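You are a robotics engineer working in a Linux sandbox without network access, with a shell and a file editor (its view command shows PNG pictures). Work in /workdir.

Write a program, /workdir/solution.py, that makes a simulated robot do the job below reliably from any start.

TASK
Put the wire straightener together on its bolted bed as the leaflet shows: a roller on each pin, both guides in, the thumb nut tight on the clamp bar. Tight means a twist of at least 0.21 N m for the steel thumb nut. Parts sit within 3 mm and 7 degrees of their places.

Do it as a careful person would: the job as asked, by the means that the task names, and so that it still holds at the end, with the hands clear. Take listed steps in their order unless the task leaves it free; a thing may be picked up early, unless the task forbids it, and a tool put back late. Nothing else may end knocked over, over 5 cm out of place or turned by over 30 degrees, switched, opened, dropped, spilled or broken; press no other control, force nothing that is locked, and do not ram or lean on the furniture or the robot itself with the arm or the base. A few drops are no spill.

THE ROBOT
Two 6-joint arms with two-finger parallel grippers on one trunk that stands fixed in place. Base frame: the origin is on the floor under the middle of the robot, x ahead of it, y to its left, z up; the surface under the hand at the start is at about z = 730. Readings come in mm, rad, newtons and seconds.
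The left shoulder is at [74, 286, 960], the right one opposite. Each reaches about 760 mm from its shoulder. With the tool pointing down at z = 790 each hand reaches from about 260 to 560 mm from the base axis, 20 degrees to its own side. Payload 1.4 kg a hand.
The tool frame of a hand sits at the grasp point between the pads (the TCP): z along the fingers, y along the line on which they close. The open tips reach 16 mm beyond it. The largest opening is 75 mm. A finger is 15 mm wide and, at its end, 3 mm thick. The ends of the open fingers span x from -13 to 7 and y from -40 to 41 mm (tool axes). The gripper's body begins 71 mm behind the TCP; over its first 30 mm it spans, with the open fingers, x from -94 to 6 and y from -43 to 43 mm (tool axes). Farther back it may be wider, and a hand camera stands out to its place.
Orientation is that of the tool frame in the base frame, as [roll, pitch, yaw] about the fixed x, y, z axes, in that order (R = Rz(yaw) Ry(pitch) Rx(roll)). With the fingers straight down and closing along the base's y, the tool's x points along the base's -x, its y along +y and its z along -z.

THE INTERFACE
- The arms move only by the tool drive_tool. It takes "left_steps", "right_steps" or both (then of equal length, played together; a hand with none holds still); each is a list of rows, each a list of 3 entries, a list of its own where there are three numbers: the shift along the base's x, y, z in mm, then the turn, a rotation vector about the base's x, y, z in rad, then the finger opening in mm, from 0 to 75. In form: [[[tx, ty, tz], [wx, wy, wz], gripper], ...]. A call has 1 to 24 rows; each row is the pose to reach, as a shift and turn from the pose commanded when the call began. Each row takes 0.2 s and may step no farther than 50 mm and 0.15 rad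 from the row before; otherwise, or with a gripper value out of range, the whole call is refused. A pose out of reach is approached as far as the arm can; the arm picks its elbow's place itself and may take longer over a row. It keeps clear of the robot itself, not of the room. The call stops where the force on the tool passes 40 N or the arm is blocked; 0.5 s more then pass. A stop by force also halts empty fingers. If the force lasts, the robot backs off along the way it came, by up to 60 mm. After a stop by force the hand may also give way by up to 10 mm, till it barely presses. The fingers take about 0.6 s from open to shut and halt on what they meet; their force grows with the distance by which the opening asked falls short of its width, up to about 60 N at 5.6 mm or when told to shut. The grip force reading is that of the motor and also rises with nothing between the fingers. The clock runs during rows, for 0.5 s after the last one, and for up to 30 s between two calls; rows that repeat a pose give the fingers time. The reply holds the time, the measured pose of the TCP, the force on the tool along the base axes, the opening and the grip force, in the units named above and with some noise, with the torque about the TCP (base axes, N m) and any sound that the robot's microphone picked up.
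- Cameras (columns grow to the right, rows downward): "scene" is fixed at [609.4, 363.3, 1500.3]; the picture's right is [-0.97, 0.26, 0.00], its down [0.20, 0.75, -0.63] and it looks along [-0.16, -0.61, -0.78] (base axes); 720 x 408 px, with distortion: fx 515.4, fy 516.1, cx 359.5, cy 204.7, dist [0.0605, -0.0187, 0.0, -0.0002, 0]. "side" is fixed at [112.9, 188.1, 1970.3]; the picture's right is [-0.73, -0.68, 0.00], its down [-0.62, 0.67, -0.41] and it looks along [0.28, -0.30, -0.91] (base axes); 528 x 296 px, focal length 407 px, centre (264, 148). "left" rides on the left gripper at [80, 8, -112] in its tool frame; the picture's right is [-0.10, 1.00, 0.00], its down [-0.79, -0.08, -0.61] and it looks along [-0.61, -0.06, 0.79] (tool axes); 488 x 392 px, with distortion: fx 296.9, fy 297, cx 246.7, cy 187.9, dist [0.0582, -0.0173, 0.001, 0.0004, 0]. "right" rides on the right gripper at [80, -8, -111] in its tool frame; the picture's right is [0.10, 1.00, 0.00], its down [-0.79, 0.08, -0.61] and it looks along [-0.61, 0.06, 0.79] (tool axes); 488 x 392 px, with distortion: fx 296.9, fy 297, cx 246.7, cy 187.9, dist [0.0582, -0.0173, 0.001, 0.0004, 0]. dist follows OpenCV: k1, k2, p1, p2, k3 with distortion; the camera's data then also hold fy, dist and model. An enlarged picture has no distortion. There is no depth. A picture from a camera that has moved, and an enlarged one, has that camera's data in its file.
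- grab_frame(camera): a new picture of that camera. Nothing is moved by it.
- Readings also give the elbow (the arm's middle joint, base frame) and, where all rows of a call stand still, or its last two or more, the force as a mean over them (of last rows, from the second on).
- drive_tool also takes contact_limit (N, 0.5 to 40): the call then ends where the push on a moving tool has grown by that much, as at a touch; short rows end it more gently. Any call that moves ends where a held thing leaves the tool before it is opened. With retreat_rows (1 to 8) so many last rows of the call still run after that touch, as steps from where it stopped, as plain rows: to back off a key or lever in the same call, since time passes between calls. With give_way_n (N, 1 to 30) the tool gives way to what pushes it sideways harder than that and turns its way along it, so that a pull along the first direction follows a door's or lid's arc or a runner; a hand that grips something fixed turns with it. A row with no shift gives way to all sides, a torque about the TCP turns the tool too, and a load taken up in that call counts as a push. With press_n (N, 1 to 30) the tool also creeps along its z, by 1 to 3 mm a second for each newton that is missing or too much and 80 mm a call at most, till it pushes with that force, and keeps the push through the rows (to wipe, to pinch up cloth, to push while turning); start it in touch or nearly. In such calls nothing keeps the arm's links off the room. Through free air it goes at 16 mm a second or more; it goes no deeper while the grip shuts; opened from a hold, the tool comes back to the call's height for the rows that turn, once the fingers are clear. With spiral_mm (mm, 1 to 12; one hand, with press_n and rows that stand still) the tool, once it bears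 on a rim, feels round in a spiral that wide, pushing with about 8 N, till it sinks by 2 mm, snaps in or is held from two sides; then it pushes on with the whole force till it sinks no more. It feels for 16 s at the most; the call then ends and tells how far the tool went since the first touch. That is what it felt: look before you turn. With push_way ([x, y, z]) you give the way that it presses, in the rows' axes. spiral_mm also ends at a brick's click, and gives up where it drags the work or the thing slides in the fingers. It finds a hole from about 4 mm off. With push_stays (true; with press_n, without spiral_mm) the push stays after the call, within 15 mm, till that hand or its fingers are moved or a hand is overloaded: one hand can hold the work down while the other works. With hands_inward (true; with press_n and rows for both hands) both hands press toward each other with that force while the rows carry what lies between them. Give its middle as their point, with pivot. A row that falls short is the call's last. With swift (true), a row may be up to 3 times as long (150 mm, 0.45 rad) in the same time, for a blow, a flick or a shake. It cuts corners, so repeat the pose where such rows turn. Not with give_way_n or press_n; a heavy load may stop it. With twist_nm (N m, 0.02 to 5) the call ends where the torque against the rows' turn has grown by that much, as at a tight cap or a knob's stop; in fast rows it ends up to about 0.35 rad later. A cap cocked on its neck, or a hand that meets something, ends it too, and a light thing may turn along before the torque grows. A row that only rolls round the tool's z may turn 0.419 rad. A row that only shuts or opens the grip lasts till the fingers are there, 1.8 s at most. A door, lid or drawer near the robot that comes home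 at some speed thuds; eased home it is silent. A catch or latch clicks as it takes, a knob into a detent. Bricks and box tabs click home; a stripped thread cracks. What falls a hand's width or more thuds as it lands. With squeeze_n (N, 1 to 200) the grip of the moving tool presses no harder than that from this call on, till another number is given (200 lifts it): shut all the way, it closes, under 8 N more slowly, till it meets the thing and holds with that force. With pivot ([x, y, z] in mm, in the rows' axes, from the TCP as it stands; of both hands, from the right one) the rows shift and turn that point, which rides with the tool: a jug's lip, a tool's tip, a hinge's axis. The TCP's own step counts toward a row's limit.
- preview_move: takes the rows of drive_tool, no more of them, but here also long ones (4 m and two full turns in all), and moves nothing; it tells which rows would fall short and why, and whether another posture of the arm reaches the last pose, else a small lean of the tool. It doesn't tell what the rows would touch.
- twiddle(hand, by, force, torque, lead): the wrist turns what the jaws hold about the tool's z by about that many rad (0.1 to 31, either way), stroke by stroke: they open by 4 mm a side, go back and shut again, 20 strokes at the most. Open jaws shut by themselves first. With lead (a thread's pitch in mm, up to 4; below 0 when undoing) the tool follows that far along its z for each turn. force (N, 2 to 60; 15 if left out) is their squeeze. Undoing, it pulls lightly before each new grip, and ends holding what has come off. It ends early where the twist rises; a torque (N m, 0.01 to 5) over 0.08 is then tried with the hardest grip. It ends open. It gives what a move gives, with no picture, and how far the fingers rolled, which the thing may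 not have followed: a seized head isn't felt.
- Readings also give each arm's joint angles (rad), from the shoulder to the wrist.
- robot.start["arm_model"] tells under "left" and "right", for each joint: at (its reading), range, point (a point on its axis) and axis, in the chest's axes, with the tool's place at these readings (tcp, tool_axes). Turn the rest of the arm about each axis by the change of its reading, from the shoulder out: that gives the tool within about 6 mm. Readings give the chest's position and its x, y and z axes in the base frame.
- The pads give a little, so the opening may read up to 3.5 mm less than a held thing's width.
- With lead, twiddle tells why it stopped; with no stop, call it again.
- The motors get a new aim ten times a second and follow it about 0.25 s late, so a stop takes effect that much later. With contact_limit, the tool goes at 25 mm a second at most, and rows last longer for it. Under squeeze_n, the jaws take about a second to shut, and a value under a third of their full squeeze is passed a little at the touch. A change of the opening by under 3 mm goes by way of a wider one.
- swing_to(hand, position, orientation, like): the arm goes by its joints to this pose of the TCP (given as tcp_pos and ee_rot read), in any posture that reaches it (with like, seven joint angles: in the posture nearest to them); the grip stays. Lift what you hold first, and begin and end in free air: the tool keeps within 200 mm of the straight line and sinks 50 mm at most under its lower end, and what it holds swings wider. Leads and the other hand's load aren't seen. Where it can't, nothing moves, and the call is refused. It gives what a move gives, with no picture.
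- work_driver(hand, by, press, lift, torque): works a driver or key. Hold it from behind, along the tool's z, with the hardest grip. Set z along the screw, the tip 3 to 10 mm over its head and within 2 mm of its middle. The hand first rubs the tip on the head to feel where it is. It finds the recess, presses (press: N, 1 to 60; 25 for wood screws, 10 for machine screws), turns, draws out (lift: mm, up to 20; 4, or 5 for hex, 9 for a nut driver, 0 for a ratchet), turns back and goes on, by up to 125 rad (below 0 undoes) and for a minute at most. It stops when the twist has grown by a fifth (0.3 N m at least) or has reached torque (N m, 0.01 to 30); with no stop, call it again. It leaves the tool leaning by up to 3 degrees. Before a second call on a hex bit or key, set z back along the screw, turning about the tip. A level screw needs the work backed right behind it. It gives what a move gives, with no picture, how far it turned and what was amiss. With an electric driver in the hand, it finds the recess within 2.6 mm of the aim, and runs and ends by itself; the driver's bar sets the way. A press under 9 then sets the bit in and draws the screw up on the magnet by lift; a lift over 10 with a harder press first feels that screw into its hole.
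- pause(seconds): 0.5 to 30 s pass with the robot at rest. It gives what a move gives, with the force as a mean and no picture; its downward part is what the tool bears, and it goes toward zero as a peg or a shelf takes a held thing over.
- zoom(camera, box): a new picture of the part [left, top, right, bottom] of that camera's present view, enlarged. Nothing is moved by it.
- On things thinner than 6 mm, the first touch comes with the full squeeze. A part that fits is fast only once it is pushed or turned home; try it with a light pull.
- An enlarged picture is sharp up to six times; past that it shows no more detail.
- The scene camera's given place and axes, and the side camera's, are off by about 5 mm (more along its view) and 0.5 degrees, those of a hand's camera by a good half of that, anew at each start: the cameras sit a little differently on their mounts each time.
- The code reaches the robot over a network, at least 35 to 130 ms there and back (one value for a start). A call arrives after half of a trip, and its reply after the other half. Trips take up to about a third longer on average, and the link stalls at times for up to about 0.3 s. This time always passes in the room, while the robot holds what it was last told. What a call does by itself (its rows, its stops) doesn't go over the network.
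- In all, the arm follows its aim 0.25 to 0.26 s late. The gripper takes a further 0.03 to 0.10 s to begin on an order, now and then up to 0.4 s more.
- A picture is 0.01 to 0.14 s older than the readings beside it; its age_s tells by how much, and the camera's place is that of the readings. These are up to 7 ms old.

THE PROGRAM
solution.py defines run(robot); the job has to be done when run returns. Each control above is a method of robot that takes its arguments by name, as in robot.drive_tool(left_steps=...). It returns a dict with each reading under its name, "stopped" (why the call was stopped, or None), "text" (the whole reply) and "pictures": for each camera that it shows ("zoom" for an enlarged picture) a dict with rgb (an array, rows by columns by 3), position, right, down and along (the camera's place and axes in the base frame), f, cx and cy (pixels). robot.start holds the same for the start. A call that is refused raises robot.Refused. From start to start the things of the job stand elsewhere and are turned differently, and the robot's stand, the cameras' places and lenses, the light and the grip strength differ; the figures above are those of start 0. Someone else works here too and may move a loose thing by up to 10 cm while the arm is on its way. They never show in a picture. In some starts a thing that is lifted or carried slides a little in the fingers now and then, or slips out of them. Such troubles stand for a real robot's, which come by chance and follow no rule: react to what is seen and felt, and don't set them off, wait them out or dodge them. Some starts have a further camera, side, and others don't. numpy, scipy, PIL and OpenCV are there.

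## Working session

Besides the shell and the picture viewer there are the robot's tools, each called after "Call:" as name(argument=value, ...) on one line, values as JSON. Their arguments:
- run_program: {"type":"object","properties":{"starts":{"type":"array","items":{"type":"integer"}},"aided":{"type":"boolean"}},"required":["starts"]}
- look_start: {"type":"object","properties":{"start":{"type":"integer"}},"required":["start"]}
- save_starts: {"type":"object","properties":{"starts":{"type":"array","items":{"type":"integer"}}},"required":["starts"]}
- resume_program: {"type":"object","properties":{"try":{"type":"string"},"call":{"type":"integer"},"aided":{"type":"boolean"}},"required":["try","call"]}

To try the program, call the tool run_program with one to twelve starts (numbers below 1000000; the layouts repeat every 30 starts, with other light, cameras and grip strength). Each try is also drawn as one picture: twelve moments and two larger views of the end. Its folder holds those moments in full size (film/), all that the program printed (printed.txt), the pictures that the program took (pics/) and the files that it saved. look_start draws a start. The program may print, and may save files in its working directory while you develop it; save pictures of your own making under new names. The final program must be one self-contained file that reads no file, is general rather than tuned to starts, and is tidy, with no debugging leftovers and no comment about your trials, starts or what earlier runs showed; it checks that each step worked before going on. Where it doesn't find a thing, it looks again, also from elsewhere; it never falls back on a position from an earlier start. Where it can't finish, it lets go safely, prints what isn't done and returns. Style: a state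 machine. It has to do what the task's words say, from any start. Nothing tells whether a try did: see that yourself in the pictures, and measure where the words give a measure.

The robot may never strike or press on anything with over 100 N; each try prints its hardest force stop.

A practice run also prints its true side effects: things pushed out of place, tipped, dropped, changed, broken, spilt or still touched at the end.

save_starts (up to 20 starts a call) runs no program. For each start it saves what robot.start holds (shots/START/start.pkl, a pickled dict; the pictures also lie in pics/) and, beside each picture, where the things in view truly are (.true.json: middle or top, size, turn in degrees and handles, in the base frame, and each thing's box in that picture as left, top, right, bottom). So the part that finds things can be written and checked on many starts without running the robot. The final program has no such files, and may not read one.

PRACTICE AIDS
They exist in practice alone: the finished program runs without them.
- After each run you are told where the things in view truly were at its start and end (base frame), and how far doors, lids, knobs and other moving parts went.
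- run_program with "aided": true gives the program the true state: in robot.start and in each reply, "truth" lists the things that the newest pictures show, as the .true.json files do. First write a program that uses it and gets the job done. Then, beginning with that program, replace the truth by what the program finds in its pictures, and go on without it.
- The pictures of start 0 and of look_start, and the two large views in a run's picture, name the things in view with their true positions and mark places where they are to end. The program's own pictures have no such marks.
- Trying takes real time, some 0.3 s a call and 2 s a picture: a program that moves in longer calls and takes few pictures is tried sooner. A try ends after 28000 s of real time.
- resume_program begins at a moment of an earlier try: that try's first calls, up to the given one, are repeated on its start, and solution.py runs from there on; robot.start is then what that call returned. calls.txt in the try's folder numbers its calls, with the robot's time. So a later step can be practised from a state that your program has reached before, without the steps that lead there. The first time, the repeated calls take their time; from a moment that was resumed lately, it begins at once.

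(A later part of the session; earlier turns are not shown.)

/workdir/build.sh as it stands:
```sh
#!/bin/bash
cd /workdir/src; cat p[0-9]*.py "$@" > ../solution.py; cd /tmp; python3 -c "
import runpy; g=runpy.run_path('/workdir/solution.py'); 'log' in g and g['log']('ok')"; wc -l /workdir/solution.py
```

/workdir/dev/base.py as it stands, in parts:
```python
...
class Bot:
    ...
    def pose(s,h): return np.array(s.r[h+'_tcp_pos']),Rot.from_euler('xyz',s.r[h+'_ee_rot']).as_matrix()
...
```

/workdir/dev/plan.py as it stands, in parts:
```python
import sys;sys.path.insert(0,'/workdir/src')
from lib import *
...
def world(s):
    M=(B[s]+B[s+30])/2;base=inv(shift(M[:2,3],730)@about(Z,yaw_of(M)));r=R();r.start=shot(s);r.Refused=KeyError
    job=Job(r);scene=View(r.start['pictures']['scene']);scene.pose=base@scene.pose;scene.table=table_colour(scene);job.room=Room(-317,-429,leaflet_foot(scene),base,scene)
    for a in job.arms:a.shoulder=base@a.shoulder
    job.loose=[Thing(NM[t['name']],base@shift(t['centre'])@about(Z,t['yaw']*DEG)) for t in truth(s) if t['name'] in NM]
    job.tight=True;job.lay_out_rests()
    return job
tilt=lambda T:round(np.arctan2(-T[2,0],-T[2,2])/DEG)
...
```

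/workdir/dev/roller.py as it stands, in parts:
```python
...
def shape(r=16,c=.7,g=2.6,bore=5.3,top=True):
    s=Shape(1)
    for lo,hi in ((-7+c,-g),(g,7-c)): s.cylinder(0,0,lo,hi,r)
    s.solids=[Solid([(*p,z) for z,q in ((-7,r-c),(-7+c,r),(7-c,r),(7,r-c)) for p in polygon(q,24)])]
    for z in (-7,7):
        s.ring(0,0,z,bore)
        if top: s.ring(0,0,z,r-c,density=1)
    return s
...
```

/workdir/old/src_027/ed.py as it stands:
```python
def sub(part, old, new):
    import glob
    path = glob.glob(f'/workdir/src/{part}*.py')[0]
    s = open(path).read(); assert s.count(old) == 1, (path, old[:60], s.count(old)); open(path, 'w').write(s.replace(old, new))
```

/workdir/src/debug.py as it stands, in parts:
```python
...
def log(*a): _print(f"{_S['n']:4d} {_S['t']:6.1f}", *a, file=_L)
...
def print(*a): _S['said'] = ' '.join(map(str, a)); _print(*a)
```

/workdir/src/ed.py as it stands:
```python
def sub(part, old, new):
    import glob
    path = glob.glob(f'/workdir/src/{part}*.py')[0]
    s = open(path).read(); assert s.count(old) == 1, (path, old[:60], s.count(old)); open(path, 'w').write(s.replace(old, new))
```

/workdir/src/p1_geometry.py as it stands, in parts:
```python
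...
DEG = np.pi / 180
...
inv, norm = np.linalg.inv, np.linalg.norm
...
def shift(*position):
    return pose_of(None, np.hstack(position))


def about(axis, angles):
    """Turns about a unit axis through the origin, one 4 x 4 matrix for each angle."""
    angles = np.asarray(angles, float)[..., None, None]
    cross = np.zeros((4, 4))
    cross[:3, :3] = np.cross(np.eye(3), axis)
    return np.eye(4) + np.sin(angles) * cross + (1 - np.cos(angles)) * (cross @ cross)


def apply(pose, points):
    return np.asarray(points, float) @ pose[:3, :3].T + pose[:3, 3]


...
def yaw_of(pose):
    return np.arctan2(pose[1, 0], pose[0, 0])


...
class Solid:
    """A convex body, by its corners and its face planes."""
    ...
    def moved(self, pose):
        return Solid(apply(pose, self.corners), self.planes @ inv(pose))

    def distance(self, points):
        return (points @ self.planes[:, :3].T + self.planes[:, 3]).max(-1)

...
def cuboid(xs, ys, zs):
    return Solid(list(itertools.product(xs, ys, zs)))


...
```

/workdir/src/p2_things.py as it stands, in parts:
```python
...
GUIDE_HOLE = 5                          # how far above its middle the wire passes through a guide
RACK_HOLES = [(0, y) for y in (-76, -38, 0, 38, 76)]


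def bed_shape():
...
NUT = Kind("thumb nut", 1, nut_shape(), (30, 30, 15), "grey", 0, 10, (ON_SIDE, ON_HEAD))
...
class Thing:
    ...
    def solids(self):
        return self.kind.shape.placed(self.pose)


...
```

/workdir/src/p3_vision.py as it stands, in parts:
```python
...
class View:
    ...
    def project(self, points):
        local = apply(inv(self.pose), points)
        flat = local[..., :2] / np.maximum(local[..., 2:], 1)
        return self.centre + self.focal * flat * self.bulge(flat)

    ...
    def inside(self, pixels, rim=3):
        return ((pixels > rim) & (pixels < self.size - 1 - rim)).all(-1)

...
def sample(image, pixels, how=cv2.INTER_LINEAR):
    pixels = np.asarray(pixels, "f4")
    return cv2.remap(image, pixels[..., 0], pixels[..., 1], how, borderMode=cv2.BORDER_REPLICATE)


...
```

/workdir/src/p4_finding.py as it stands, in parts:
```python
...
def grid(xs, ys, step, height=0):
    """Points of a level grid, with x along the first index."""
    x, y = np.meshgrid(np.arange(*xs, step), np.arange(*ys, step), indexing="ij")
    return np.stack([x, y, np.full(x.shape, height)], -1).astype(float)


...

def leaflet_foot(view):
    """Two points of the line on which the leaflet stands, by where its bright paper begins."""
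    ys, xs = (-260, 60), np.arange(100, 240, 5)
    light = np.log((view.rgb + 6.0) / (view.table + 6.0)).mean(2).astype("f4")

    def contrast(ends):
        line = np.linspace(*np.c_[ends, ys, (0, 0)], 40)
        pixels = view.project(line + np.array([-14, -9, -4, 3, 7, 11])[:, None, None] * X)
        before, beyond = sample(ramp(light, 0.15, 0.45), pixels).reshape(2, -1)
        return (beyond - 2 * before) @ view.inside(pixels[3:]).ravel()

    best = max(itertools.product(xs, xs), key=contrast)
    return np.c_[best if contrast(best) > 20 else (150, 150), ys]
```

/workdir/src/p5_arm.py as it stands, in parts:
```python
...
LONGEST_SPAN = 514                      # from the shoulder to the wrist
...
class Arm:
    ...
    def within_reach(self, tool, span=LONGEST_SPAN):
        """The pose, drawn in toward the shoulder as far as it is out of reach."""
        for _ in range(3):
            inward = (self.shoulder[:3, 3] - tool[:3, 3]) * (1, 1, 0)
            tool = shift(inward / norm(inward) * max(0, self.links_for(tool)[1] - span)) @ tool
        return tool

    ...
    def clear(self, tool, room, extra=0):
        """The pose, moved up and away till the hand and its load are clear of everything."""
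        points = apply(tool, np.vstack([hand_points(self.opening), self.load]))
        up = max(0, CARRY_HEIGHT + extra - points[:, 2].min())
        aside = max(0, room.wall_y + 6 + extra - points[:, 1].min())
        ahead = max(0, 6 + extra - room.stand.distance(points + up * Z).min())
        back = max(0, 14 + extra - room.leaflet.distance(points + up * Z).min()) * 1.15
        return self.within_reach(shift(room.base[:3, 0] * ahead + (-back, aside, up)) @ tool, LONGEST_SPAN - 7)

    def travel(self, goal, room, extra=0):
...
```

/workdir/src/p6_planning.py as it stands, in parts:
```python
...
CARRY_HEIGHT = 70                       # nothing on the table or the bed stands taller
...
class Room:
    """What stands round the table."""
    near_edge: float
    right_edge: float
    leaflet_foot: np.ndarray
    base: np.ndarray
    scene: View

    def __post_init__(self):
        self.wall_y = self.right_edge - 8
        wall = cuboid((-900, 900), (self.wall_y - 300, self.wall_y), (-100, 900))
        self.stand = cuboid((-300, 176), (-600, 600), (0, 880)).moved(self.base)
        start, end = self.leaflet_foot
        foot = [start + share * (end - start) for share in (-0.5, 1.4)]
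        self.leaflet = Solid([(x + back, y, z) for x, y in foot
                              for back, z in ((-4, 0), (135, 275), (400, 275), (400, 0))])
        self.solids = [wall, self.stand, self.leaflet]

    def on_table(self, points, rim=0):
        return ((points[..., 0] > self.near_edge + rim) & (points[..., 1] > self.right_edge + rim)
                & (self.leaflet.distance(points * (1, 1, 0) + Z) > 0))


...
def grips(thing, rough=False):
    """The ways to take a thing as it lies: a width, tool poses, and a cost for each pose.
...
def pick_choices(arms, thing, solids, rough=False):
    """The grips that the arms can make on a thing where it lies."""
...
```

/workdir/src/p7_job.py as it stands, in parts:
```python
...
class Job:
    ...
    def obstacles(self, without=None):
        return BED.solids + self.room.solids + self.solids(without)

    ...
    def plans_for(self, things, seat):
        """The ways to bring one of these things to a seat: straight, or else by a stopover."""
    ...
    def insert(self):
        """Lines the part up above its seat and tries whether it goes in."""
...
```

View /tmp/a.png

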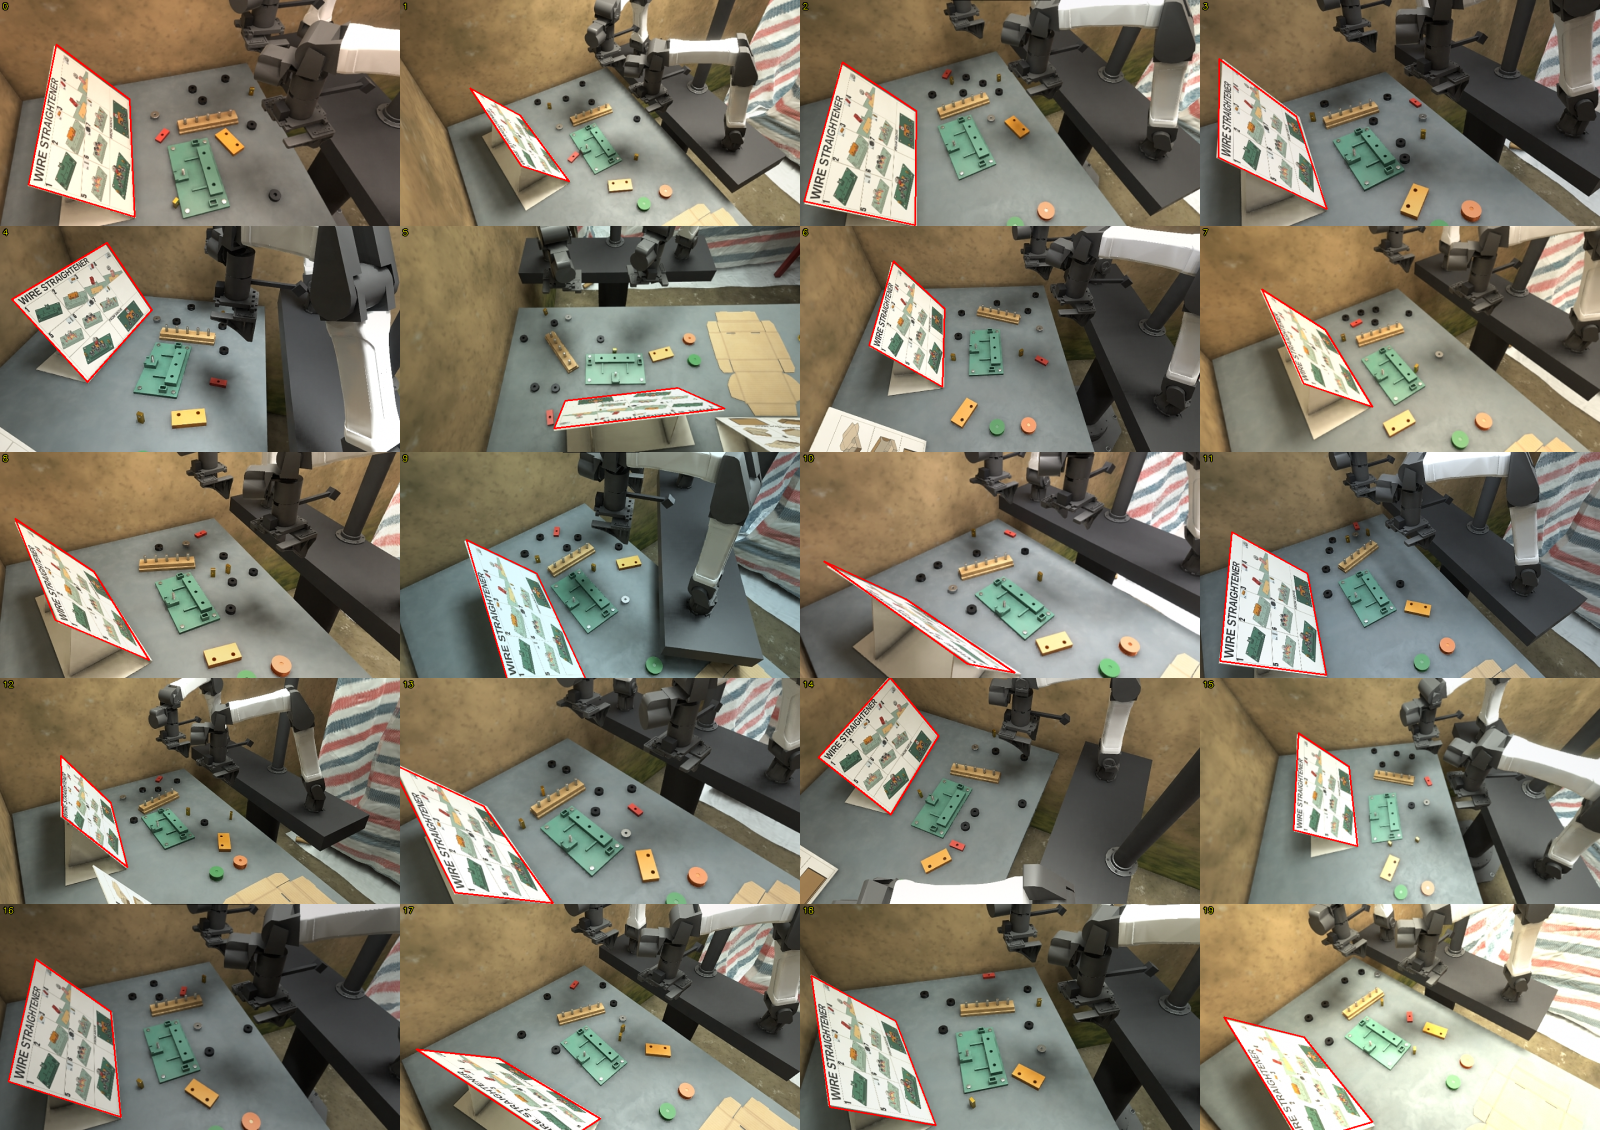

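```bash
cd /workdir; cat > /tmp/e2.py <<'E'
import sys;sys.path.insert(0,'/workdir/src')
from ed import sub
s=open('/workdir/src/p4_finding.py').read()
i=s.index('def leaflet_foot(view):')
s=s[:i]+'''def find_easel(view):
    """The pose of the easel, by the rim of the bright leaflet that leans on it."""
    light = cv2.GaussianBlur(np.log(view.rgb.min(2) + 6.0).astype("f4"), (0, 0), 1.2)
    places, found = grid((80, 300), (-220, 120), 7).reshape(-1, 1, 3), []
    for yaw in np.arange(-24, 25, 2) * DEG:
        corners = view.project(places + apply(about(Z, yaw), LEAFLET))
        sides = np.roll(corners, -1, 1) - corners
        normals = sides[..., ::-1] * (1, -1) / norm(sides, axis=-1, keepdims=True)
        normals *= np.sign((normals * corners).sum((1, 2), keepdims=True)
                           - (normals * corners[:, :1]).sum((1, 2), keepdims=True))
        rim = np.hstack([corners + share * sides for share in np.arange(0.03, 1, 0.06)])
        outward = 3 * np.tile(normals, (1, rim.shape[1] // 4, 1))
        steps = sample(light, rim - outward) - sample(light, rim + outward)
        scores = (np.clip(steps, -0.2, 0.3) * view.inside(rim)).mean(1)
        found.append((scores.max(), yaw, scores.argmax()))
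    _, yaw, best = max(found)
    return shift(places[best, 0]) @ about(Z, yaw)
'''
open('/workdir/src/p4_finding.py','w').write(s)
sub('p2','''RACK_HOLES = [(0, y) for y in (-76, -38, 0, 38, 76)]
''','''RACK_HOLES = [(0, y) for y in (-76, -38, 0, 38, 76)]
LEAFLET = np.array([(0, -213, 0), (0, 213, 0), (150, 213, 261), (150, -213, 261)])   # on its easel
''')
sub('p6','    leaflet_foot: np.ndarray\n','    easel: np.ndarray\n')
sub('p6','''        start, end = self.leaflet_foot
        foot = [start + share * (end - start) for share in (-0.5, 1.4)]
        self.leaflet = Solid([(x + back, y, z) for x, y in foot
                              for back, z in ((-4, 0), (135, 275), (400, 275), (400, 0))])
''','''        wedge = np.vstack([LEAFLET - 4 * X, LEAFLET[:2] + 300 * X])
        self.leaflet = Solid(wedge * (1, 1.02, 1.03)).moved(self.easel)
''')
sub('p6','''                & (self.leaflet.distance(points * (1, 1, 0) + Z) > 0))
''','''                & (self.leaflet.distance(points * (1, 1, 0) + Z) > -8))

    def way_out(self, points, margin):
        """The shift that takes points up over the table, and clear of what stands round it."""
        up = max(0, CARRY_HEIGHT + margin - points[:, 2].min()) * Z
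        aside = max(0, self.wall_y + 6 + margin - points[:, 1].min()) * Y
        ahead = max(0, 6 + margin - self.stand.distance(points + up).min()) * self.base[:3, 0]
        x, y, z = apply(inv(self.easel), points + up).T
        depth, half, height = LEAFLET[2]
        beyond = np.minimum(x - z * depth / height, 3 * (half - abs(y))) + 16 + margin
        return up + aside + ahead - max(0, beyond.max()) * self.easel[:3, 0]
''')
sub('p5','''        up = max(0, CARRY_HEIGHT + extra - points[:, 2].min())
        aside = max(0, room.wall_y + 6 + extra - points[:, 1].min())
        ahead = max(0, 6 + extra - room.stand.distance(points + up * Z).min())
        back = max(0, 14 + extra - room.leaflet.distance(points + up * Z).min()) * 1.15
        return self.within_reach(shift(room.base[:3, 0] * ahead + (-back, aside, up)) @ tool, LONGEST_SPAN - 7)
''','''        return self.within_reach(shift(room.way_out(points, extra)) @ tool, LONGEST_SPAN - 7)
''')
sub('p7','leaflet_foot(scene)','find_easel(scene)')
E
python3 /tmp/e2.py; grep -rn "leaflet_foot" dev/*.py src/*.py; cat dev/plan.py; cat src/debug.py
```

```text
dev/plan.py:8:    job=Job(r);scene=View(r.start['pictures']['scene']);scene.pose=base@scene.pose;scene.table=table_colour(scene);job.room=Room(-317,-429,leaflet_foot(scene),base,scene)
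src/debug.py:144:            if state is State.LOCATE and job.room: log('  ROOM', job.room.near_edge, job.room.right_edge, job.room.leaflet_foot.ravel())
import sys;sys.path.insert(0,'/workdir/src')
from lib import *
B=pickle.load(open('/workdir/dev/beds.pkl','rb'))
NM={'slide block':BLOCK,'grooved roller':ROLLER,'wire guide':GUIDE,'clamp bar':BAR,'steel thumb nut':NUT,'pin rack':RACK,'axle pin':PIN}
class R:pass
def world(s):
    M=(B[s]+B[s+30])/2;base=inv(shift(M[:2,3],730)@about(Z,yaw_of(M)));r=R();r.start=shot(s);r.Refused=KeyError
    job=Job(r);scene=View(r.start['pictures']['scene']);scene.pose=base@scene.pose;scene.table=table_colour(scene);job.room=Room(-317,-429,leaflet_foot(scene),base,scene)
    for a in job.arms:a.shoulder=base@a.shoulder
    job.loose=[Thing(NM[t['name']],base@shift(t['centre'])@about(Z,t['yaw']*DEG)) for t in truth(s) if t['name'] in NM]
    job.tight=True;job.lay_out_rests()
    return job
tilt=lambda T:round(np.arctan2(-T[2,0],-T[2,2])/DEG)
def play(job,only=None):
    out=[]
    while job.next_seat:
        seat=job.next_seat
        if only and seat.kind not in only:
            t=next(t for t in job.loose if t.kind is seat.kind);job.loose.remove(t);seat.thing=t;t.pose=seat.pose;seat.checked=True;continue
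        t0=time.time()
        try:job.choose()
        except Setback as e:out.append(f'FAIL {seat.kind.name}');t=next(t for t in job.loose if t.kind is seat.kind);job.loose.remove(t);seat.thing=t;t.pose=seat.pose;seat.checked=True;continue
        p=job.plan;n=seat.kind.name.split()[-1][:3]
        if p.seat is seat:
            out.append(f'{n}:{p.arm.side[0]}{tilt(p.thing.pose@p.grip)}>{tilt(p.goal@p.grip)}/{p.cost:.0f}');job.loose.remove(p.thing);seat.thing=p.thing;p.thing.pose=seat.pose;seat.checked=True
        else:
            out.append(f'[{n} {p.arm.side[0]} w{p.width:.0f} {tilt(p.thing.pose@p.grip)}>{tilt(p.goal@p.grip)} {p.thing.at[0]:.0f},{p.thing.at[1]:.0f}->{p.goal[0,3]:.0f},{p.goal[1,3]:.0f}{"" if upright(p.seat.pose) else "~"} /{p.cost:.0f} {time.time()-t0:.0f}s]');p.thing.pose=p.seat.pose
    return out
if __name__=='__main__':
  for s in map(int,sys.argv[1].split(',')):
    job=world(s);print(s,*play(job,None if len(sys.argv)>2 else (BLOCK,BAR,NUT,GUIDE)),end=" ")
    seat=job.seats[2];job.plan=Plan();keep=job.seats;job.seats=keep[:3];arm,g,lo,hi=job.widest_sweep(seat);print('sweep',arm.side[0],tilt(g),round((hi-lo)/DEG),flush=True)


# ---- dev only
import os, pickle, time, traceback
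np.set_printoptions(precision=1, suppress=True, linewidth=200)
_L = open('log.txt', 'w', buffering=1); _REC = []; _S = dict(n=0, t=0, truth=[], job=None, pic=None)
_print = print
def log(*a): _print(f"{_S['n']:4d} {_S['t']:6.1f}", *a, file=_L)
def _tw(t): return f"[{t[0]:.1f} {t[1]:.1f} {t[2]:.1f} | {t[3]/DEG:.1f} {t[4]/DEG:.1f} {t[5]/DEG:.1f}]"
def _pp(T): return f"({T[0,3]:.1f} {T[1,3]:.1f} {T[2,3]:.1f} yaw {yaw_of(T)/DEG:.0f} lean {np.arccos(min(1,abs(T[2,2])))/DEG:.1f})"
class _Robot:
    def __init__(s, r): s._r = r; s.start = r.start; s.Refused = r.Refused
    def __getattr__(s, name):
        def call(**k):
            r = getattr(s._r, name)(**k); _S['n'] += 1; _S['t'] = r.get('time_s', _S['t'])
            if r.get('truth'): _S['truth'] = r['truth']
            if r.get('pictures'): _S['pic'] = _S['n'] + 1
            if r.get('stopped'): log('  STOPPED', r['stopped'])
            for l in r['text'].split('\n'):
                if any(w in l.lower() for w in ('reach', 'would meet', 'sound', 'heard', 'thud', 'click', 'crack', 'felt', 'fell')): log('  TEXT', l[:300])
            _S['text'] = r['text']
            return r
        return call
def _slim(v):
    v = copy.copy(v); v.soft = None; v.rgb = None; return v.__dict__ | dict(screens=[(s.corners, s.planes) for s in v.screens])
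def _name(shape): return next((k for k, v in globals().items() if getattr(v, 'shape', None) is shape), 'BED' if shape is BED else 'other')
_depth = [0]
def _wrapfit():
    global fit, locate, find_camera
    f0, l0, c0 = fit, locate, find_camera
    def fit(view, shape, guess, doubt, *a, **k):
        r = f0(view, shape, guess, doubt, *a, **k)
        if not _depth[0] and _S['job'] and _S['state'] != 'survey':
            log('  fit', _name(shape), f'pic {_S["pic"]} sup {r.support:.2f} shown {r.shown:.2f}', _tw(between(guess, r.pose)), 'sd', _tw(np.minimum(r.doubt, 99)))
            _REC.append(dict(pic=_S['pic'], view=_slim(view), shape=_name(shape), guess=guess, pose=r.pose, doubt=doubt, args=(a, k), support=r.support))
        return r
    def locate(view, kind, poses, *a, **k):
        _depth[0] += 1; r = l0(view, kind, poses, *a, **k); _depth[0] -= 1
        if _S['state'] != 'survey':
            log('  locate', kind.name, f'pic {_S["pic"]} score {r.score:.2f}', _tw(between(poses[len(poses) // 2], r.pose)), _pp(r.pose))
            _REC.append(dict(pic=_S['pic'], view=_slim(view), shape=_name(kind.shape), guess=poses[len(poses) // 2], pose=r.pose, support=r.score))
        return r
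    def find_camera(view, doubt, wide=False):
        before = view.pose; _depth[0] += 1; r = c0(view, doubt, wide); _depth[0] -= 1
        log('  camera', f'pic {_S["pic"]} wide {wide} sup {r.support:.2f} shown {r.shown:.2f}', _tw(twist_of(inv(r.pose), apply(before, (0, 0, 135)))), 'sd', _tw(np.minimum(r.doubt, 99)))
        _REC.append(dict(pic=_S['pic'], view=_slim(view), shape='BED', guess=np.eye(4), pose=np.eye(4), before=before, support=r.support))
        return r
_wrapfit()
def _wrapmove(name):
    f0 = getattr(Arm, name)
    def f(self, goal, *a, **k):
        r = f0(self, goal, *a, **k)
        if name == 'travel': goal = self.clear(goal, *a, **k)
        log('  ' + name, self.side[0], _pp(goal), 'miss', _tw(twist_of(self.tool @ inv(goal), apply(goal, PINCH))), 'F', np.array(self.reply[self.side + '_wrist_force']), 'gap', self.gap)
        return r
    setattr(Arm, name, f)
for _n in ('travel', 'glide'): _wrapmove(_n)
def _wrapfingers():
    f0 = Arm.set_fingers
    def f(self, opening, **k):
        t = self.tool; r = f0(self, opening, **k)
        log('  fingers', opening, '->', self.gap, self.reply[self.side + '_grasp_force'], 'N, hand moved', _tw(between(t, self.tool))); return r
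    Arm.set_fingers = f
_wrapfingers()
def _true(job, kinds=None):
    out = []
    for t in _S['truth']:
        if kinds is None or kinds.split()[-1] in t['name']:
            out.append(f"{t['name'].split()[-1]} {apply(job.room.base, t['centre'])} yaw {t['yaw'] + yaw_of(job.room.base) / DEG:.0f} tilt {t['tilt']}")
    return out
def _truth(job, name, at=None):
    near = [t for t in _S['truth'] if name.split()[-1] in t['name']]
    near = sorted(near, key=lambda t: norm(apply(job.room.base, t['centre'])[:2] - (job.plan.arm.tool[:2, 3] if at is None else at)))[:1]
    return [f"truth {apply(job.room.base, t['centre'])} yaw {t['yaw'] + yaw_of(job.room.base) / DEG:.0f} tilt {t['tilt']}" for t in near]
def _wrapjob():
    d0, s0, w0, h0 = Job.sight_depth, Job.sight_seat, Job.swing, Job.sight_hold
    def sight_depth(self, arm):
        r = d0(self, arm); k = self.plan.seat.kind; P = arm.tool @ self.hold
        log('  DEPTH', k.name.split()[-1], f'try {self.probe.misses} aim', self.probe.aim, f'seen {r:.1f}', (self.lower_end(self.touch) - self.plan.seat.mouth)[:2], f'kin {self.plan.seat.rim + k.size[2] / 2 - P[2, 3]:.1f}', *_truth(self, k.name)); return r
    def sight_seat(self, view, seat):
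        _depth[0] += 1; r = s0(self, view, seat); _depth[0] -= 1
        log('  SEAT', seat.kind.name.split()[-1], f'pic {_S["pic"]} sup {r.support:.2f} shown {r.shown:.2f}', _tw(between(seat.place, r.pose)), f'ev {r.evidence:.0f}', seated(seat, r), *_truth(self, seat.kind.name, seat.place[:2, 3]))
        _REC.append(dict(pic=_S['pic'], view=_slim(view.behind(BED.solids + self.solids(seat.thing))), shape=_name(seat.kind.shape), guess=seat.place, pose=r.pose, support=r.support)); return r
    def swing(self, arm, pose, grip, a, b, shut):
        r = w0(self, arm, pose, grip, a, b, shut)
        if shut: log('  NUT', f'{a / DEG:.0f}..{b / DEG:.0f} z {pose[2, 3]:.1f} Mz {r:.2f}', _tw(twist_of(arm.tool @ inv(pose @ about(Z, b) @ grip), pose[:3, 3])), 'gap', arm.gap, *_truth(self, 'nut'))
        return r
    def sight_hold(self, arm):
        global fit
        f1, got, before = fit, [], self.hold
        def fit(view, *a, **k): r = f1(view, *a, **k); got.append((r, view)); return r
        _depth[0] += 1
        try: h0(self, arm)
        finally: fit = f1; _depth[0] -= 1
        log('  HOLD', self.plan.thing.kind.name.split()[-1], f'pic {_S["pic"]} sups', ' '.join(f'{r.support:.2f}/{r.evidence:.0f}' for r, _ in got), 'change', _tw(between(before, self.hold)), 'now', _pp(arm.tool @ self.hold), *_truth(self, self.plan.thing.kind.name))
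        _REC.append(dict(pic=_S['pic'], view=_slim(got[0][1]), shape=_name(self.plan.thing.kind.shape), guess=before, pose=self.hold, support=got[0][0].support, hold=True))
    Job.sight_depth, Job.sight_seat, Job.swing, Job.sight_hold = sight_depth, sight_seat, swing, sight_hold
_wrapjob()
def _wrapmore():
    global hole_lead
    h0 = hole_lead
    def hole_lead(view, pose):
        r = h0(view, pose); log('  HOLE', f'pic {_S["pic"]} lead {r:.3f}', pose[:3, 2]); return r
_wrapmore()
def _wrapboth():
    global in_both
    b0 = in_both
    def in_both(views, kind, poses, doubt):
        _depth[0] += 1; st = _S['state']; _S['state'] = 'survey'; r = b0(views, kind, poses, doubt); _depth[0] -= 1; _S['state'] = st
        log('  BOTH', kind.name.split()[-1], f'z {poses[0][2, 3]:.0f} axis z {poses[0][2, 2]:.2f} x {poses[0][2, 0]:.0f} -> {r.score:.2f}', _pp(r.pose))
        _REC.append(dict(pic=_S['pic'], view=_slim(views[1]), other=_slim(views[0]), shape=_name(kind.shape), guess=poses[0], pose=r.pose, support=r.score)); return r
_wrapboth()
_MOVES = []
def _wrapjoints():
    f0, s0, l0 = Arm.follow, Arm.send, Job.learn_from_miss
    def send(self, aims, **k):
        _S['aims'] = backward(np.array(aims))[0]; return s0(self, aims, **k)
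    def follow(self, tools, rest=2, free=True):
        a = dict(n=_S['n'], side=self.side, start=self.joints.copy(), links=self.links.copy(), targets=self.links_for(np.array(tools))[0], sag=self.sag.copy(), rest=rest, free=free, load=len(self.load) > 0, state=_S['state'])
        f0(self, tools, rest, free); _MOVES.append(a | dict(aims=_S['aims'], end=self.joints.copy(), end_links=self.links.copy(), force=self.reply[self.side + '_wrist_force']))
    def learn_from_miss(self, arm):
        a = self.lower_end(self.touch) - self.plan.seat.mouth; l0(self, arm)
        log('  TOUCH', a, '->', self.lower_end(self.touch) - self.plan.seat.mouth, f'farness {self.farness[arm, self.plan.seat.kind]:.1f}')
    Arm.follow, Arm.send, Job.learn_from_miss = follow, send, learn_from_miss
_wrapjoints()
def _short(t): return f'{t.kind.name.split()[-1][:3]}{"" if t.pose[2, 2] > .99 else "~"} {t.at[0]:.0f},{t.at[1]:.0f},{t.at[2]:.0f} {t.score:.2f};'
def run(robot):
    robot = _Robot(robot); _S['state'] = 'survey'; t0 = time.process_time()
    job = _S['job'] = Job(robot)
    if 'prepare' in globals(): prepare(job)
    state = State.LOCATE
    try:
        while state is not State.DONE:
            if _S['t'] > globals().get('CAP', 1700) and state is not State.FINISH: log('CAP'); print('time cap'); state = State.FINISH
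            _S['state'] = 'survey' if state in (State.LOCATE, State.SEARCH) else state.name.lower(); log(state.name, f'cpu {time.process_time() - t0:.0f}')
            plan, count = job.plan, len(job.loose); new = job.step(state)
            if new is State.RECOVER: log('  SETBACK', _S.get('said'), *(_truth(job, plan.thing.kind.name) if plan.thing else []))
            if state in (State.SURVEY, State.SEARCH): log('  leads', *map(_short, job.leads), 'missing', *[k.name for k in job.missing(PARTS)])
            if state is State.SURVEY: log('  things', *map(_short, job.loose))
            if state is State.CONFIRM: log('  CONFIRMED', *[_short(t) + ' '.join(_truth(job, t.kind.name, t.at[:2])) for t in job.loose[count:]])
            if job.plan is not plan and job.plan.grip is not None:
                p = job.plan; log('  PLAN', p.thing.kind.name, p.arm.side, f'cost {p.cost:.1f} width {p.width:.0f} pick', _pp(p.thing.pose @ p.grip), 'place', _pp(p.goal @ p.grip), 'seat' if p.seat in job.seats else 'STOPOVER')
            if state in (State.APPROACH,) and _S['truth']: log('  ', *_truth(job, job.plan.thing.kind.name))
            if state is State.LOCATE and job.room: log('  ROOM', job.room.near_edge, job.room.right_edge, job.room.leaflet_foot.ravel())
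            if state is State.CALIBRATE: [log('  ERRORS', a.side, a.errors[:6] / DEG, a.errors[6:9]) for a in job.arms]
            if state is State.INSPECT: pickle.dump([(s.kind.name, s.place, s.thing and s.thing.pose) for s in job.seats], open('seats.pkl', 'wb'))
            state = new
    except Exception:
        log(traceback.format_exc()); print(traceback.format_exc()[-600:])
    pickle.dump(_REC, open('rec.pkl', 'wb')); pickle.dump(_MOVES, open('moves.pkl', 'wb')); log('END', f'cpu {time.process_time() - t0:.0f}')
def print(*a): _S['said'] = ' '.join(map(str, a)); _print(*a)
```

```bash
cd /workdir; sed -i 's/leaflet_foot(scene)/find_easel(scene)/' dev/plan.py; sed -i 's/job.room.leaflet_foot.ravel()/_pp(job.room.easel)/' src/debug.py; (timeout 550 python3 dev/plan.py 0,1,2,3,4,5,6,7,8,9 all > /tmp/pa.txt 2>&1 &) ; timeout 550 python3 dev/plan.py 10,11,12,13,14,15,16,17,18,19 all > /tmp/pb.txt 2>&1; sleep 5; cat /tmp/pa.txt /tmp/pb.txt
```

```text
0 blo:r25>25/4 bar:r30>30/2 nut:r30>30/1 pin:r25>25/1 pin:r15>15/0 pin:r15>15/0 pin:r10>10/0 pin:r20>20/0 rol:r25>25/1 rol:r15>15/0 rol:r15>15/0 rol:r10>10/0 rol:r20>20/0 gui:r5>5/1 gui:l30>30/2 sweep r 30 110
1 blo:l20>20/3 bar:r30>30/2 nut:r20>20/0 pin:r15>15/0 pin:r15>15/0 pin:r10>10/0 pin:r10>10/0 pin:r10>10/0 rol:r15>15/0 rol:r10>10/0 rol:r15>15/0 rol:r20>20/0 rol:r-15>-15/3 gui:r10>10/0 gui:r20>20/1 sweep r 10 230
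2 blo:r25>25/4 bar:r40>40/5 nut:r25>25/1 pin:r20>20/0 pin:r15>15/0 pin:r15>15/0 pin:r10>10/0 pin:r20>20/0 rol:r20>20/0 rol:r15>15/0 rol:r15>15/0 rol:r10>10/0 rol:r20>20/1 gui:r10>10/0 gui:r35>35/3 sweep r 30 110
3 blo:l30>30/5 bar:l35>35/4 nut:l30>30/1 pin:r20>20/0 pin:r15>15/0 pin:r15>15/0 pin:r10>10/0 pin:r20>20/0 rol:r20>20/0 rol:r15>15/0 rol:r15>15/0 rol:r10>10/0 rol:r20>20/1 gui:r10>10/1 gui:r35>35/2 sweep r 30 110
4 blo:l45>45/6 bar:r25>25/2 nut:r25>25/0 pin:r20>20/0 pin:r15>15/0 pin:r10>10/0 pin:r10>10/0 pin:r15>15/0 rol:r20>20/0 rol:r15>15/0 rol:r15>15/0 rol:r10>10/0 rol:r40>40/3 gui:r10>10/1 gui:l15>15/0 sweep r 30 130
5 blo:l50>50/9 bar:r50>50/8 nut:r35>35/2 pin:r30>30/1 pin:r25>25/0 pin:r20>20/0 pin:r15>15/0 pin:r30>30/1 rol:r30>30/1 rol:r25>25/1 rol:r20>20/1 rol:r30>30/1 rol:r35>35/3 gui:r15>15/2 gui:l30>30/3 sweep r 40 90
6 [blo l w44 50>50 69,266->-170,180 /18 0s] blo:r50>50/8 bar:r40>40/4 nut:r35>35/2 pin:r30>30/1 pin:r25>25/1 pin:r25>25/0 pin:r20>20/0 pin:r30>30/1 rol:r30>30/1 rol:r25>25/1 rol:r25>25/1 rol:r35>35/2 rol:r45>45/4 gui:r20>20/0 [gui l w16 55>55 121,42->-140,0 /15 1s] gui:l25>25/1 sweep r 40 80
7 [blo l w44 35>35 85,175->-170,180 /12 1s] blo:r50>50/8 bar:r40>40/3 nut:r35>35/2 pin:r30>30/1 pin:r25>25/1 pin:r25>25/0 pin:r20>20/0 pin:r30>30/1 rol:r30>30/1 rol:r25>25/1 rol:r25>25/1 rol:r20>20/0 rol:r30>30/1 gui:r20>20/1 gui:r45>45/3 sweep r 45 100
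8 [blo l w44 10>10 -16,226->-170,180 /5 1s] blo:r20>20/3 bar:r35>35/5 nut:r25>25/0 pin:r20>20/0 pin:r15>15/0 pin:r10>10/0 pin:r10>10/0 pin:r15>15/0 rol:r20>20/0 rol:r15>15/0 rol:r15>15/0 rol:r10>10/0 rol:r15>15/0 gui:r10>10/0 gui:l20>20/0 sweep r 30 130
10 [blo l w44 10>10 16,176->-140,60 /5 1s] blo:r15>15/3 bar:r-35>-35/10 nut:r20>20/0 pin:r15>15/0 pin:r10>10/0 pin:r10>10/0 pin:r10>10/0 pin:r15>15/0 rol:r15>15/0 rol:r10>10/0 rol:r10>10/1 rol:r25>25/0 rol:r25>25/1 gui:r10>10/0 gui:r45>45/5 sweep r 15 150
11 blo:l20>20/3 bar:r35>35/7 nut:r20>20/0 pin:r15>15/0 pin:r15>15/0 pin:r10>10/0 pin:r10>10/0 pin:r15>15/0 rol:r15>15/0 rol:r10>10/0 rol:r15>15/0 rol:r10>10/0 rol:r25>25/1 gui:r10>10/0 gui:r25>25/2 sweep r 20 160
12 blo:l35>35/6 [bar r w22 -20>-20 -151,-385->-200,-60 /8 1s] bar:r30>30/2 nut:r30>30/1 pin:r25>25/1 pin:r20>20/0 pin:r15>15/0 pin:r10>10/0 pin:r25>25/0 rol:r25>25/1 rol:r20>20/0 rol:r15>15/0 rol:r10>10/0 rol:r30>30/1 gui:r10>10/1 gui:l25>25/2 sweep r 35 110
13 blo:r40>40/9 bar:r40>40/3 nut:r35>35/2 pin:r30>30/1 pin:r25>25/0 pin:r20>20/0 pin:r20>20/0 pin:r30>30/1 rol:r30>30/1 rol:r25>25/1 rol:r25>25/1 rol:r20>20/0 rol:r30>30/1 gui:r15>15/1 gui:r45>45/12 sweep r 40 90
14 blo:r45>45/13 bar:r40>40/3 nut:r35>35/2 pin:r30>30/1 pin:r25>25/1 pin:r25>25/0 pin:r20>20/0 pin:r30>30/1 rol:r30>30/1 rol:r25>25/1 rol:r25>25/1 rol:r20>20/0 rol:r30>30/1 gui:r55>55/9 [gui r w16 55>55 -26,-414->-170,30 /13 1s] gui:l20>20/1 sweep r 40 80
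15 [blo l w44 20>20 7,226->-170,60 /9 1s] blo:r45>45/7 bar:r35>35/4 nut:r35>35/1 pin:r30>30/1 pin:r25>25/0 pin:r20>20/0 pin:r15>15/0 pin:r25>25/1 rol:r30>30/1 rol:r25>25/0 rol:r20>20/1 rol:r15>15/0 rol:r50>50/6 gui:r25>25/1 gui:l20>20/1 sweep r 40 90
16 [blo l w44 15>15 -40,191->-170,180 /8 1s] blo:r40>40/6 bar:r35>35/3 nut:r30>30/1 pin:r25>25/1 pin:r20>20/0 pin:r20>20/0 pin:r15>15/0 pin:r25>25/0 rol:r25>25/1 rol:r20>20/0 rol:r20>20/0 rol:r15>15/0 rol:r30>30/1 gui:r15>15/0 [gui l w13 55>55 119,104->-170,0 /9 1s] gui:l25>25/1 sweep r 40 105
17 blo:r20>20/4 bar:r25>25/1 nut:r25>25/0 pin:r15>15/0 pin:r15>15/0 pin:r10>10/0 pin:r10>10/0 pin:r15>15/0 rol:r15>15/0 rol:r15>15/0 rol:r25>25/1 rol:r5>5/1 rol:r35>35/2 gui:r10>10/0 gui:r25>25/1 sweep r 25 130
18 [blo l w44 10>10 -130,112->-170,150 /9 1s] blo:r45>45/7 [bar r w50 40>40 -109,-395->-140,90 /9 1s] bar:r40>40/3 nut:r35>35/2 pin:r30>30/1 pin:r25>25/0 pin:r20>20/0 pin:r20>20/0 pin:r30>30/1 rol:r30>30/1 rol:r25>25/1 rol:r25>25/1 rol:r40>40/2 rol:r50>50/4 gui:r20>20/2 gui:l35>35/2 sweep r 40 90
Traceback (most recent call last):
  File "/workdir/dev/plan.py", line 21, in play
    try:job.choose()
        ~~~~~~~~~~^^
  File "/workdir/src/p7_job.py", line 497, in choose
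    raise Setback(f"no {seat.kind.name} can be brought to its place")
lib.Setback: no thumb nut can be brought to its place

During handling of the above exception, another exception occurred:

Traceback (most recent call last):
  File "/workdir/dev/plan.py", line 31, in <module>
    job=world(s);print(s,*play(job,None if len(sys.argv)>2 else (BLOCK,BAR,NUT,GUIDE)),end=" ")
                          ~~~~^^^^^^^^^^^^^^^^^^^^^^^^^^^^^^^^^^^^^^^^^^^^^^^^^^^^^^^^
  File "/workdir/dev/plan.py", line 22, in play
    except Setback as e:out.append(f'FAIL {seat.kind.name}');t=next(t for t in job.loose if t.kind is seat.kind);job.loose.remove(t);seat.thing=t;t.pose=seat.pose;seat.checked=True;continue
                                                               ~~~~^^^^^^^^^^^^^^^^^^^^^^^^^^^^^^^^^^^^^^^^^^^^^
StopIteration
```

```bash
cd /workdir; tail -3 /tmp/pa.txt | cut -c1-400; cat > /tmp/t.py <<'E'
import sys;sys.path.insert(0,'/workdir/dev')
from plan import *
for s in (9,19):
    job=world(s);print(s,job.room.easel[:2,3],yaw_of(job.room.easel)/DEG)
    for t in job.loose: print('  ',t.kind.name,t.at,round(yaw_of(t.pose)/DEG))
E
python3 /tmp/t.py
```

```text
7 [blo l w44 35>35 85,175->-170,180 /12 1s] blo:r50>50/8 bar:r40>40/3 nut:r35>35/2 pin:r30>30/1 pin:r25>25/1 pin:r25>25/0 pin:r20>20/0 pin:r30>30/1 rol:r30>30/1 rol:r25>25/1 rol:r25>25/1 rol:r20>20/0 rol:r30>30/1 gui:r20>20/1 gui:r45>45/3 sweep r 45 100
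8 [blo l w44 10>10 -16,226->-170,180 /5 1s] blo:r20>20/3 bar:r35>35/5 nut:r25>25/0 pin:r20>20/0 pin:r15>15/0 pin:r10>10/0 pin:r10>10/0 pin:r15>15/0 rol:r20>20/0 rol:r15>15/0 rol:r15>15/0 rol:r10>10/0 rol:r15>15/0 gui:r10>10/0 gui:l20>20/0 sweep r 30 130
9 blo:l15>15/5 bar:l50>50/7 nut:l10>10/0 pin:l10>10/0 pin:l10>10/0 pin:l10>10/0 pin:l15>15/0 pin:l15>15/0 rol:l15>15/0 rol:l20>20/0 rol:l20>20/1 rol:r45>45/3 rol:l50>50/6 gui:l10>10/1 gui:l35>35/3 sweep l 0 240
9 [115.  11.] -10.0
   slide block [-240.05  -21.41    8.  ] 156
   pin [-150.25 -172.88   33.  ] -89
   roller [ -40.28 -359.19    7.  ] -84
   pin [-112.77 -172.53   33.  ] -89
   roller [ -95.71 -238.45    7.  ] 9
   pin [ -74.57 -171.47   33.  ] -89
   roller [  54.88 -316.24    7.  ] -168
   pin [ -36.38 -170.42   33.  ] -89
   roller [-165.21 -259.01    7.  ] 36
   pin [   1.1  -170.06   33.  ] -89
   roller [-267.05 -110.97    7.  ] 72
   guide [-114.05  -82.71   18.  ] -161
   guide [  32.17 -250.26   18.  ] 63
   clamp bar [-112.97 -343.65    6.  ] 141
   thumb nut [-117.32   94.82    7.  ] -141
   pin rack [ -74.57 -171.47   13.  ] -89
19 [199. -24.] -10.0
   slide block [-184.07  161.48    8.  ] 104
   pin [-191.03 -148.5    33.  ] -97
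   roller [-168.58 -327.57    7.  ] -59
   pin [-153.05 -153.62   33.  ] -97
   roller [ 106.01 -136.42    7.  ] -39
   pin [-115.06 -158.74   33.  ] -97
   roller [ -12.47 -290.05    7.  ] 75
   pin [ -78.08 -163.85   33.  ] -97
   roller [-260.52 -306.29    7.  ] 23
   pin [ -40.09 -168.97   33.  ] -97
   roller [  78.54 -286.33    7.  ] 116
   guide [-163.87  -96.58   18.  ] 126
   guide [-55.11 151.08  18.  ] -55
   clamp bar [-179.45   39.46    6.  ] -50
   thumb nut [-292.29 -233.19    7.  ] 109
   pin rack [-115.06 -158.74   13.  ] -97
```

```bash
cd /workdir; grep -n "self.stand =" old/src_027/p6*.py; grep -B6 -A3 "would meet" runs/027_start6/log.txt | cut -c1-260 | head -40; grep -l "would meet" runs/*/log.txt; cat > /tmp/t.py <<'E'
import sys;sys.path.insert(0,'/workdir/dev')
from plan import *
for front,top in ((176,880),(170,870),(165,865),(160,860),(176,865),(165,880)):
  job=world(19);r=job.room;r.stand=cuboid((-300,front),(-600,600),(0,top)).moved(r.base);r.solids[1]=r.stand
  nut=next(t for t in job.loose if t.kind is NUT)
  ch=pick_choices(job.arms,nut,job.obstacles(nut));print(front,top,[(c.arm.side,len(c.costs),c.costs.min().round(1),tilt(nut.pose@c.grips[c.costs.argmin()]),round(yaw_of(nut.pose@c.grips[c.costs.argmin()])/DEG)) for c in ch])
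  print([(p.arm.side,p.cost,p.seat is job.seats[2]) for p in job.plans_for([nut],job.seats[2])])
E
python3 /tmp/t.py
```

```text
38:        self.stand = cuboid((-300, 165), (-600, 600), (0, 870)).moved(self.base)
 466  818.4   PLAN roller right cost 0.7 width 32 pick (-263.5 -344.6 20.8 yaw 150 lean 25.0) place (-38.8 -1.3 60.9 yaw -150 lean 25.0) seat
 466  818.4 APPROACH cpu 46
 467  824.1   travel r (-290.4 -329.1 87.4 yaw 150 lean 25.0) miss [-3.1 0.4 -2.2 | -0.0 -0.1 -0.0] F [ 1.4 -0.9  0.1] gap 40.0
 468  824.1   locate roller pic 469 score 0.69 [-1.4 -3.3 -0.7 | -0.1 0.1 -0.1] (-262.6 -349.2 6.2 yaw -0 lean 0.1)
 468  824.1    truth [-275.8 -343.6    7. ] yaw -101 tilt 0
 468  824.1 GRASP cpu 46
 469  825.6   TEXT right hand out of reach, approached as far as the arm can: row 3 (row 3: the arm would meet the robot's body; short by 11.0 mm and 0.0 rad)
 469  825.6   SETBACK Setback in GRASP: the right arm falls short truth [-275.8 -343.6    7. ] yaw -101 tilt 0
 469  825.6 RECOVER cpu 46
 470  826.6   fingers 39.728686817704556 -> 40.0 0.1 N, hand moved [1.3 -0.3 0.2 | -0.0 -0.2 0.0]
runs/020_start7/log.txt
runs/020_start9/log.txt
runs/027_start6/log.txt
runs/027_start9/log.txt
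176 880 []
[]
170 870 [('right', 17, np.float64(2.0), -25, 170)]
[('right', np.float64(4.559157882725511), True)]
165 865 [('right', 29, np.float64(1.5), -20, 180)]
[('right', np.float64(3.780898225625149), True)]
160 860 [('right', 38, np.float64(1.1), -15, -180)]
[('right', np.float64(3.2173624072276255), True)]
176 865 [('right', 12, np.float64(1.7), -20, 180)]
[('right', np.float64(3.8826976814328154), True)]
165 880 [('right', 3, np.float64(3.4), -35, 170)]
[('right', np.float64(7.463021233924747), True)]
```

View /workdir/shots/19/pics/000_scene.png

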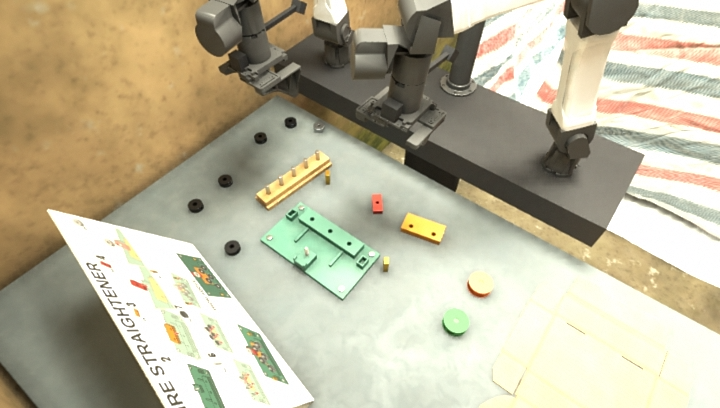

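```bash
cd /workdir; cat > /tmp/e3.py <<'E'
import sys;sys.path.insert(0,'/workdir/src')
from ed import sub
sub('p1','''    """A convex body, by its corners and its face planes."""
''','''    """A convex body, by its corners and its face planes."""
    berth = 3                           # how wide a berth the hands would rather give it
''')
sub('p6','cuboid((-300, 176), (-600, 600), (0, 880))','cuboid((-300, 166), (-600, 600), (0, 866))')
sub('p6','''        self.solids = [wall, self.stand, self.leaflet]
''','''        self.stand.berth, self.leaflet.berth = 11, 6
        self.solids = [wall, self.stand, self.leaflet]
''')
sub('p6','''        low, high = solid.corners.min(0) - 16, solid.corners.max(0) + 16
''','''        reach = 4 + 4 * solid.berth
        low, high = solid.corners.min(0) - reach, solid.corners.max(0) + reach
''')
sub('p6','''1.5 * np.exp(-np.maximum(clear, 0) / 3))''','''solid.berth / 2 * np.exp(-np.maximum(clear, 0) / solid.berth))''')
sub('p6','ahead = max(0, 6 + margin - self.stand','ahead = max(0, 16 + margin - self.stand')
E
python3 /tmp/e3.py; (timeout 550 python3 dev/plan.py 1,5,6,9,12 all > /tmp/pa.txt 2>&1 &) ; timeout 550 python3 dev/plan.py 10,11,14,18,19 all > /tmp/pb.txt 2>&1; sleep 8; cat /tmp/pa.txt /tmp/pb.txt; ./build.sh debug.py
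```

```text
1 blo:l20>20/3 bar:r30>30/2 nut:r20>20/0 pin:r15>15/0 pin:r15>15/0 pin:r10>10/0 pin:r10>10/0 pin:r10>10/0 rol:r15>15/0 rol:r10>10/0 rol:r20>20/0 rol:r5>5/0 rol:r-10>-10/4 gui:r10>10/0 gui:r20>20/1 sweep r 10 230
5 blo:l50>50/9 bar:r50>50/8 nut:r35>35/2 pin:r30>30/1 pin:r25>25/0 pin:r20>20/0 pin:r15>15/0 pin:r30>30/1 rol:r30>30/1 rol:r25>25/1 rol:r20>20/1 rol:r30>30/1 rol:r35>35/3 gui:r0>0/2 gui:l30>30/3 sweep r 40 90
6 [blo l w44 50>50 69,266->-170,180 /18 1s] blo:r50>50/8 bar:r40>40/4 nut:r35>35/2 pin:r30>30/1 pin:r25>25/1 pin:r25>25/0 pin:r20>20/0 pin:r30>30/1 rol:r30>30/1 rol:r25>25/1 rol:r25>25/1 rol:r35>35/2 rol:r45>45/4 gui:r20>20/0 [gui l w16 55>55 121,42->-140,0 /15 1s] gui:l25>25/1 sweep r 40 80
9 blo:l15>15/6 bar:l50>50/7 nut:l10>10/0 pin:l10>10/0 pin:l10>10/0 pin:l10>10/0 pin:l15>15/0 pin:l15>15/0 rol:l10>10/0 rol:l20>20/0 rol:l20>20/1 rol:r45>45/3 rol:l50>50/8 gui:l10>10/1 gui:l35>35/3 sweep l 0 240
12 blo:l35>35/6 [bar r w22 -20>-20 -151,-385->-200,-60 /8 1s] bar:r30>30/2 nut:r30>30/1 pin:r25>25/1 pin:r20>20/0 pin:r15>15/0 pin:r10>10/0 pin:r25>25/0 rol:r25>25/1 rol:r20>20/0 rol:r15>15/0 rol:r10>10/0 rol:r30>30/1 gui:r10>10/1 gui:l30>30/3 sweep r 35 110
10 [blo l w44 5>5 16,176->-140,60 /5 1s] blo:r10>10/3 bar:r-25>-25/9 nut:r20>20/0 pin:r15>15/0 pin:r10>10/0 pin:r10>10/0 pin:r10>10/0 pin:r15>15/0 rol:r15>15/0 rol:r10>10/0 rol:r25>25/1 rol:r25>25/0 rol:r15>15/1 gui:r10>10/0 gui:r45>45/5 sweep r 15 150
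11 blo:l20>20/3 bar:r35>35/7 nut:r20>20/0 pin:r15>15/0 pin:r15>15/0 pin:r10>10/0 pin:r10>10/0 pin:r15>15/0 rol:r15>15/0 rol:r10>10/0 rol:r15>15/0 rol:r10>10/0 rol:r25>25/1 gui:r10>10/0 gui:r25>25/2 sweep r 20 160
14 blo:r45>45/13 bar:r40>40/3 nut:r35>35/2 pin:r30>30/1 pin:r25>25/1 pin:r25>25/0 pin:r20>20/0 pin:r30>30/1 rol:r30>30/1 rol:r25>25/1 rol:r25>25/1 rol:r20>20/0 rol:r30>30/1 gui:r55>55/9 [gui r w16 55>55 -26,-414->-170,30 /13 1s] gui:l20>20/1 sweep r 40 80
18 [blo l w44 10>10 -130,112->-170,150 /9 2s] blo:r45>45/7 [bar r w50 40>40 -109,-395->-140,90 /9 1s] bar:r40>40/3 nut:r35>35/2 pin:r30>30/1 pin:r25>25/0 pin:r20>20/0 pin:r20>20/0 pin:r30>30/1 rol:r30>30/1 rol:r25>25/1 rol:r20>20/1 rol:r40>40/2 rol:r50>50/4 gui:r20>20/2 gui:l35>35/2 sweep r 40 90
19 [blo l w44 5>5 -184,161->-140,150 /6 1s] blo:r15>15/3 bar:r25>25/3 nut:r-20>-20/7 pin:r15>15/0 pin:r10>10/0 pin:r10>10/0 pin:r10>10/0 pin:r15>15/0 rol:r15>15/0 rol:r15>15/0 rol:r20>20/0 rol:r10>10/0 rol:r-25>-25/6 gui:r5>5/0 gui:r25>25/1 sweep r 20 150
2522 /workdir/solution.py
```

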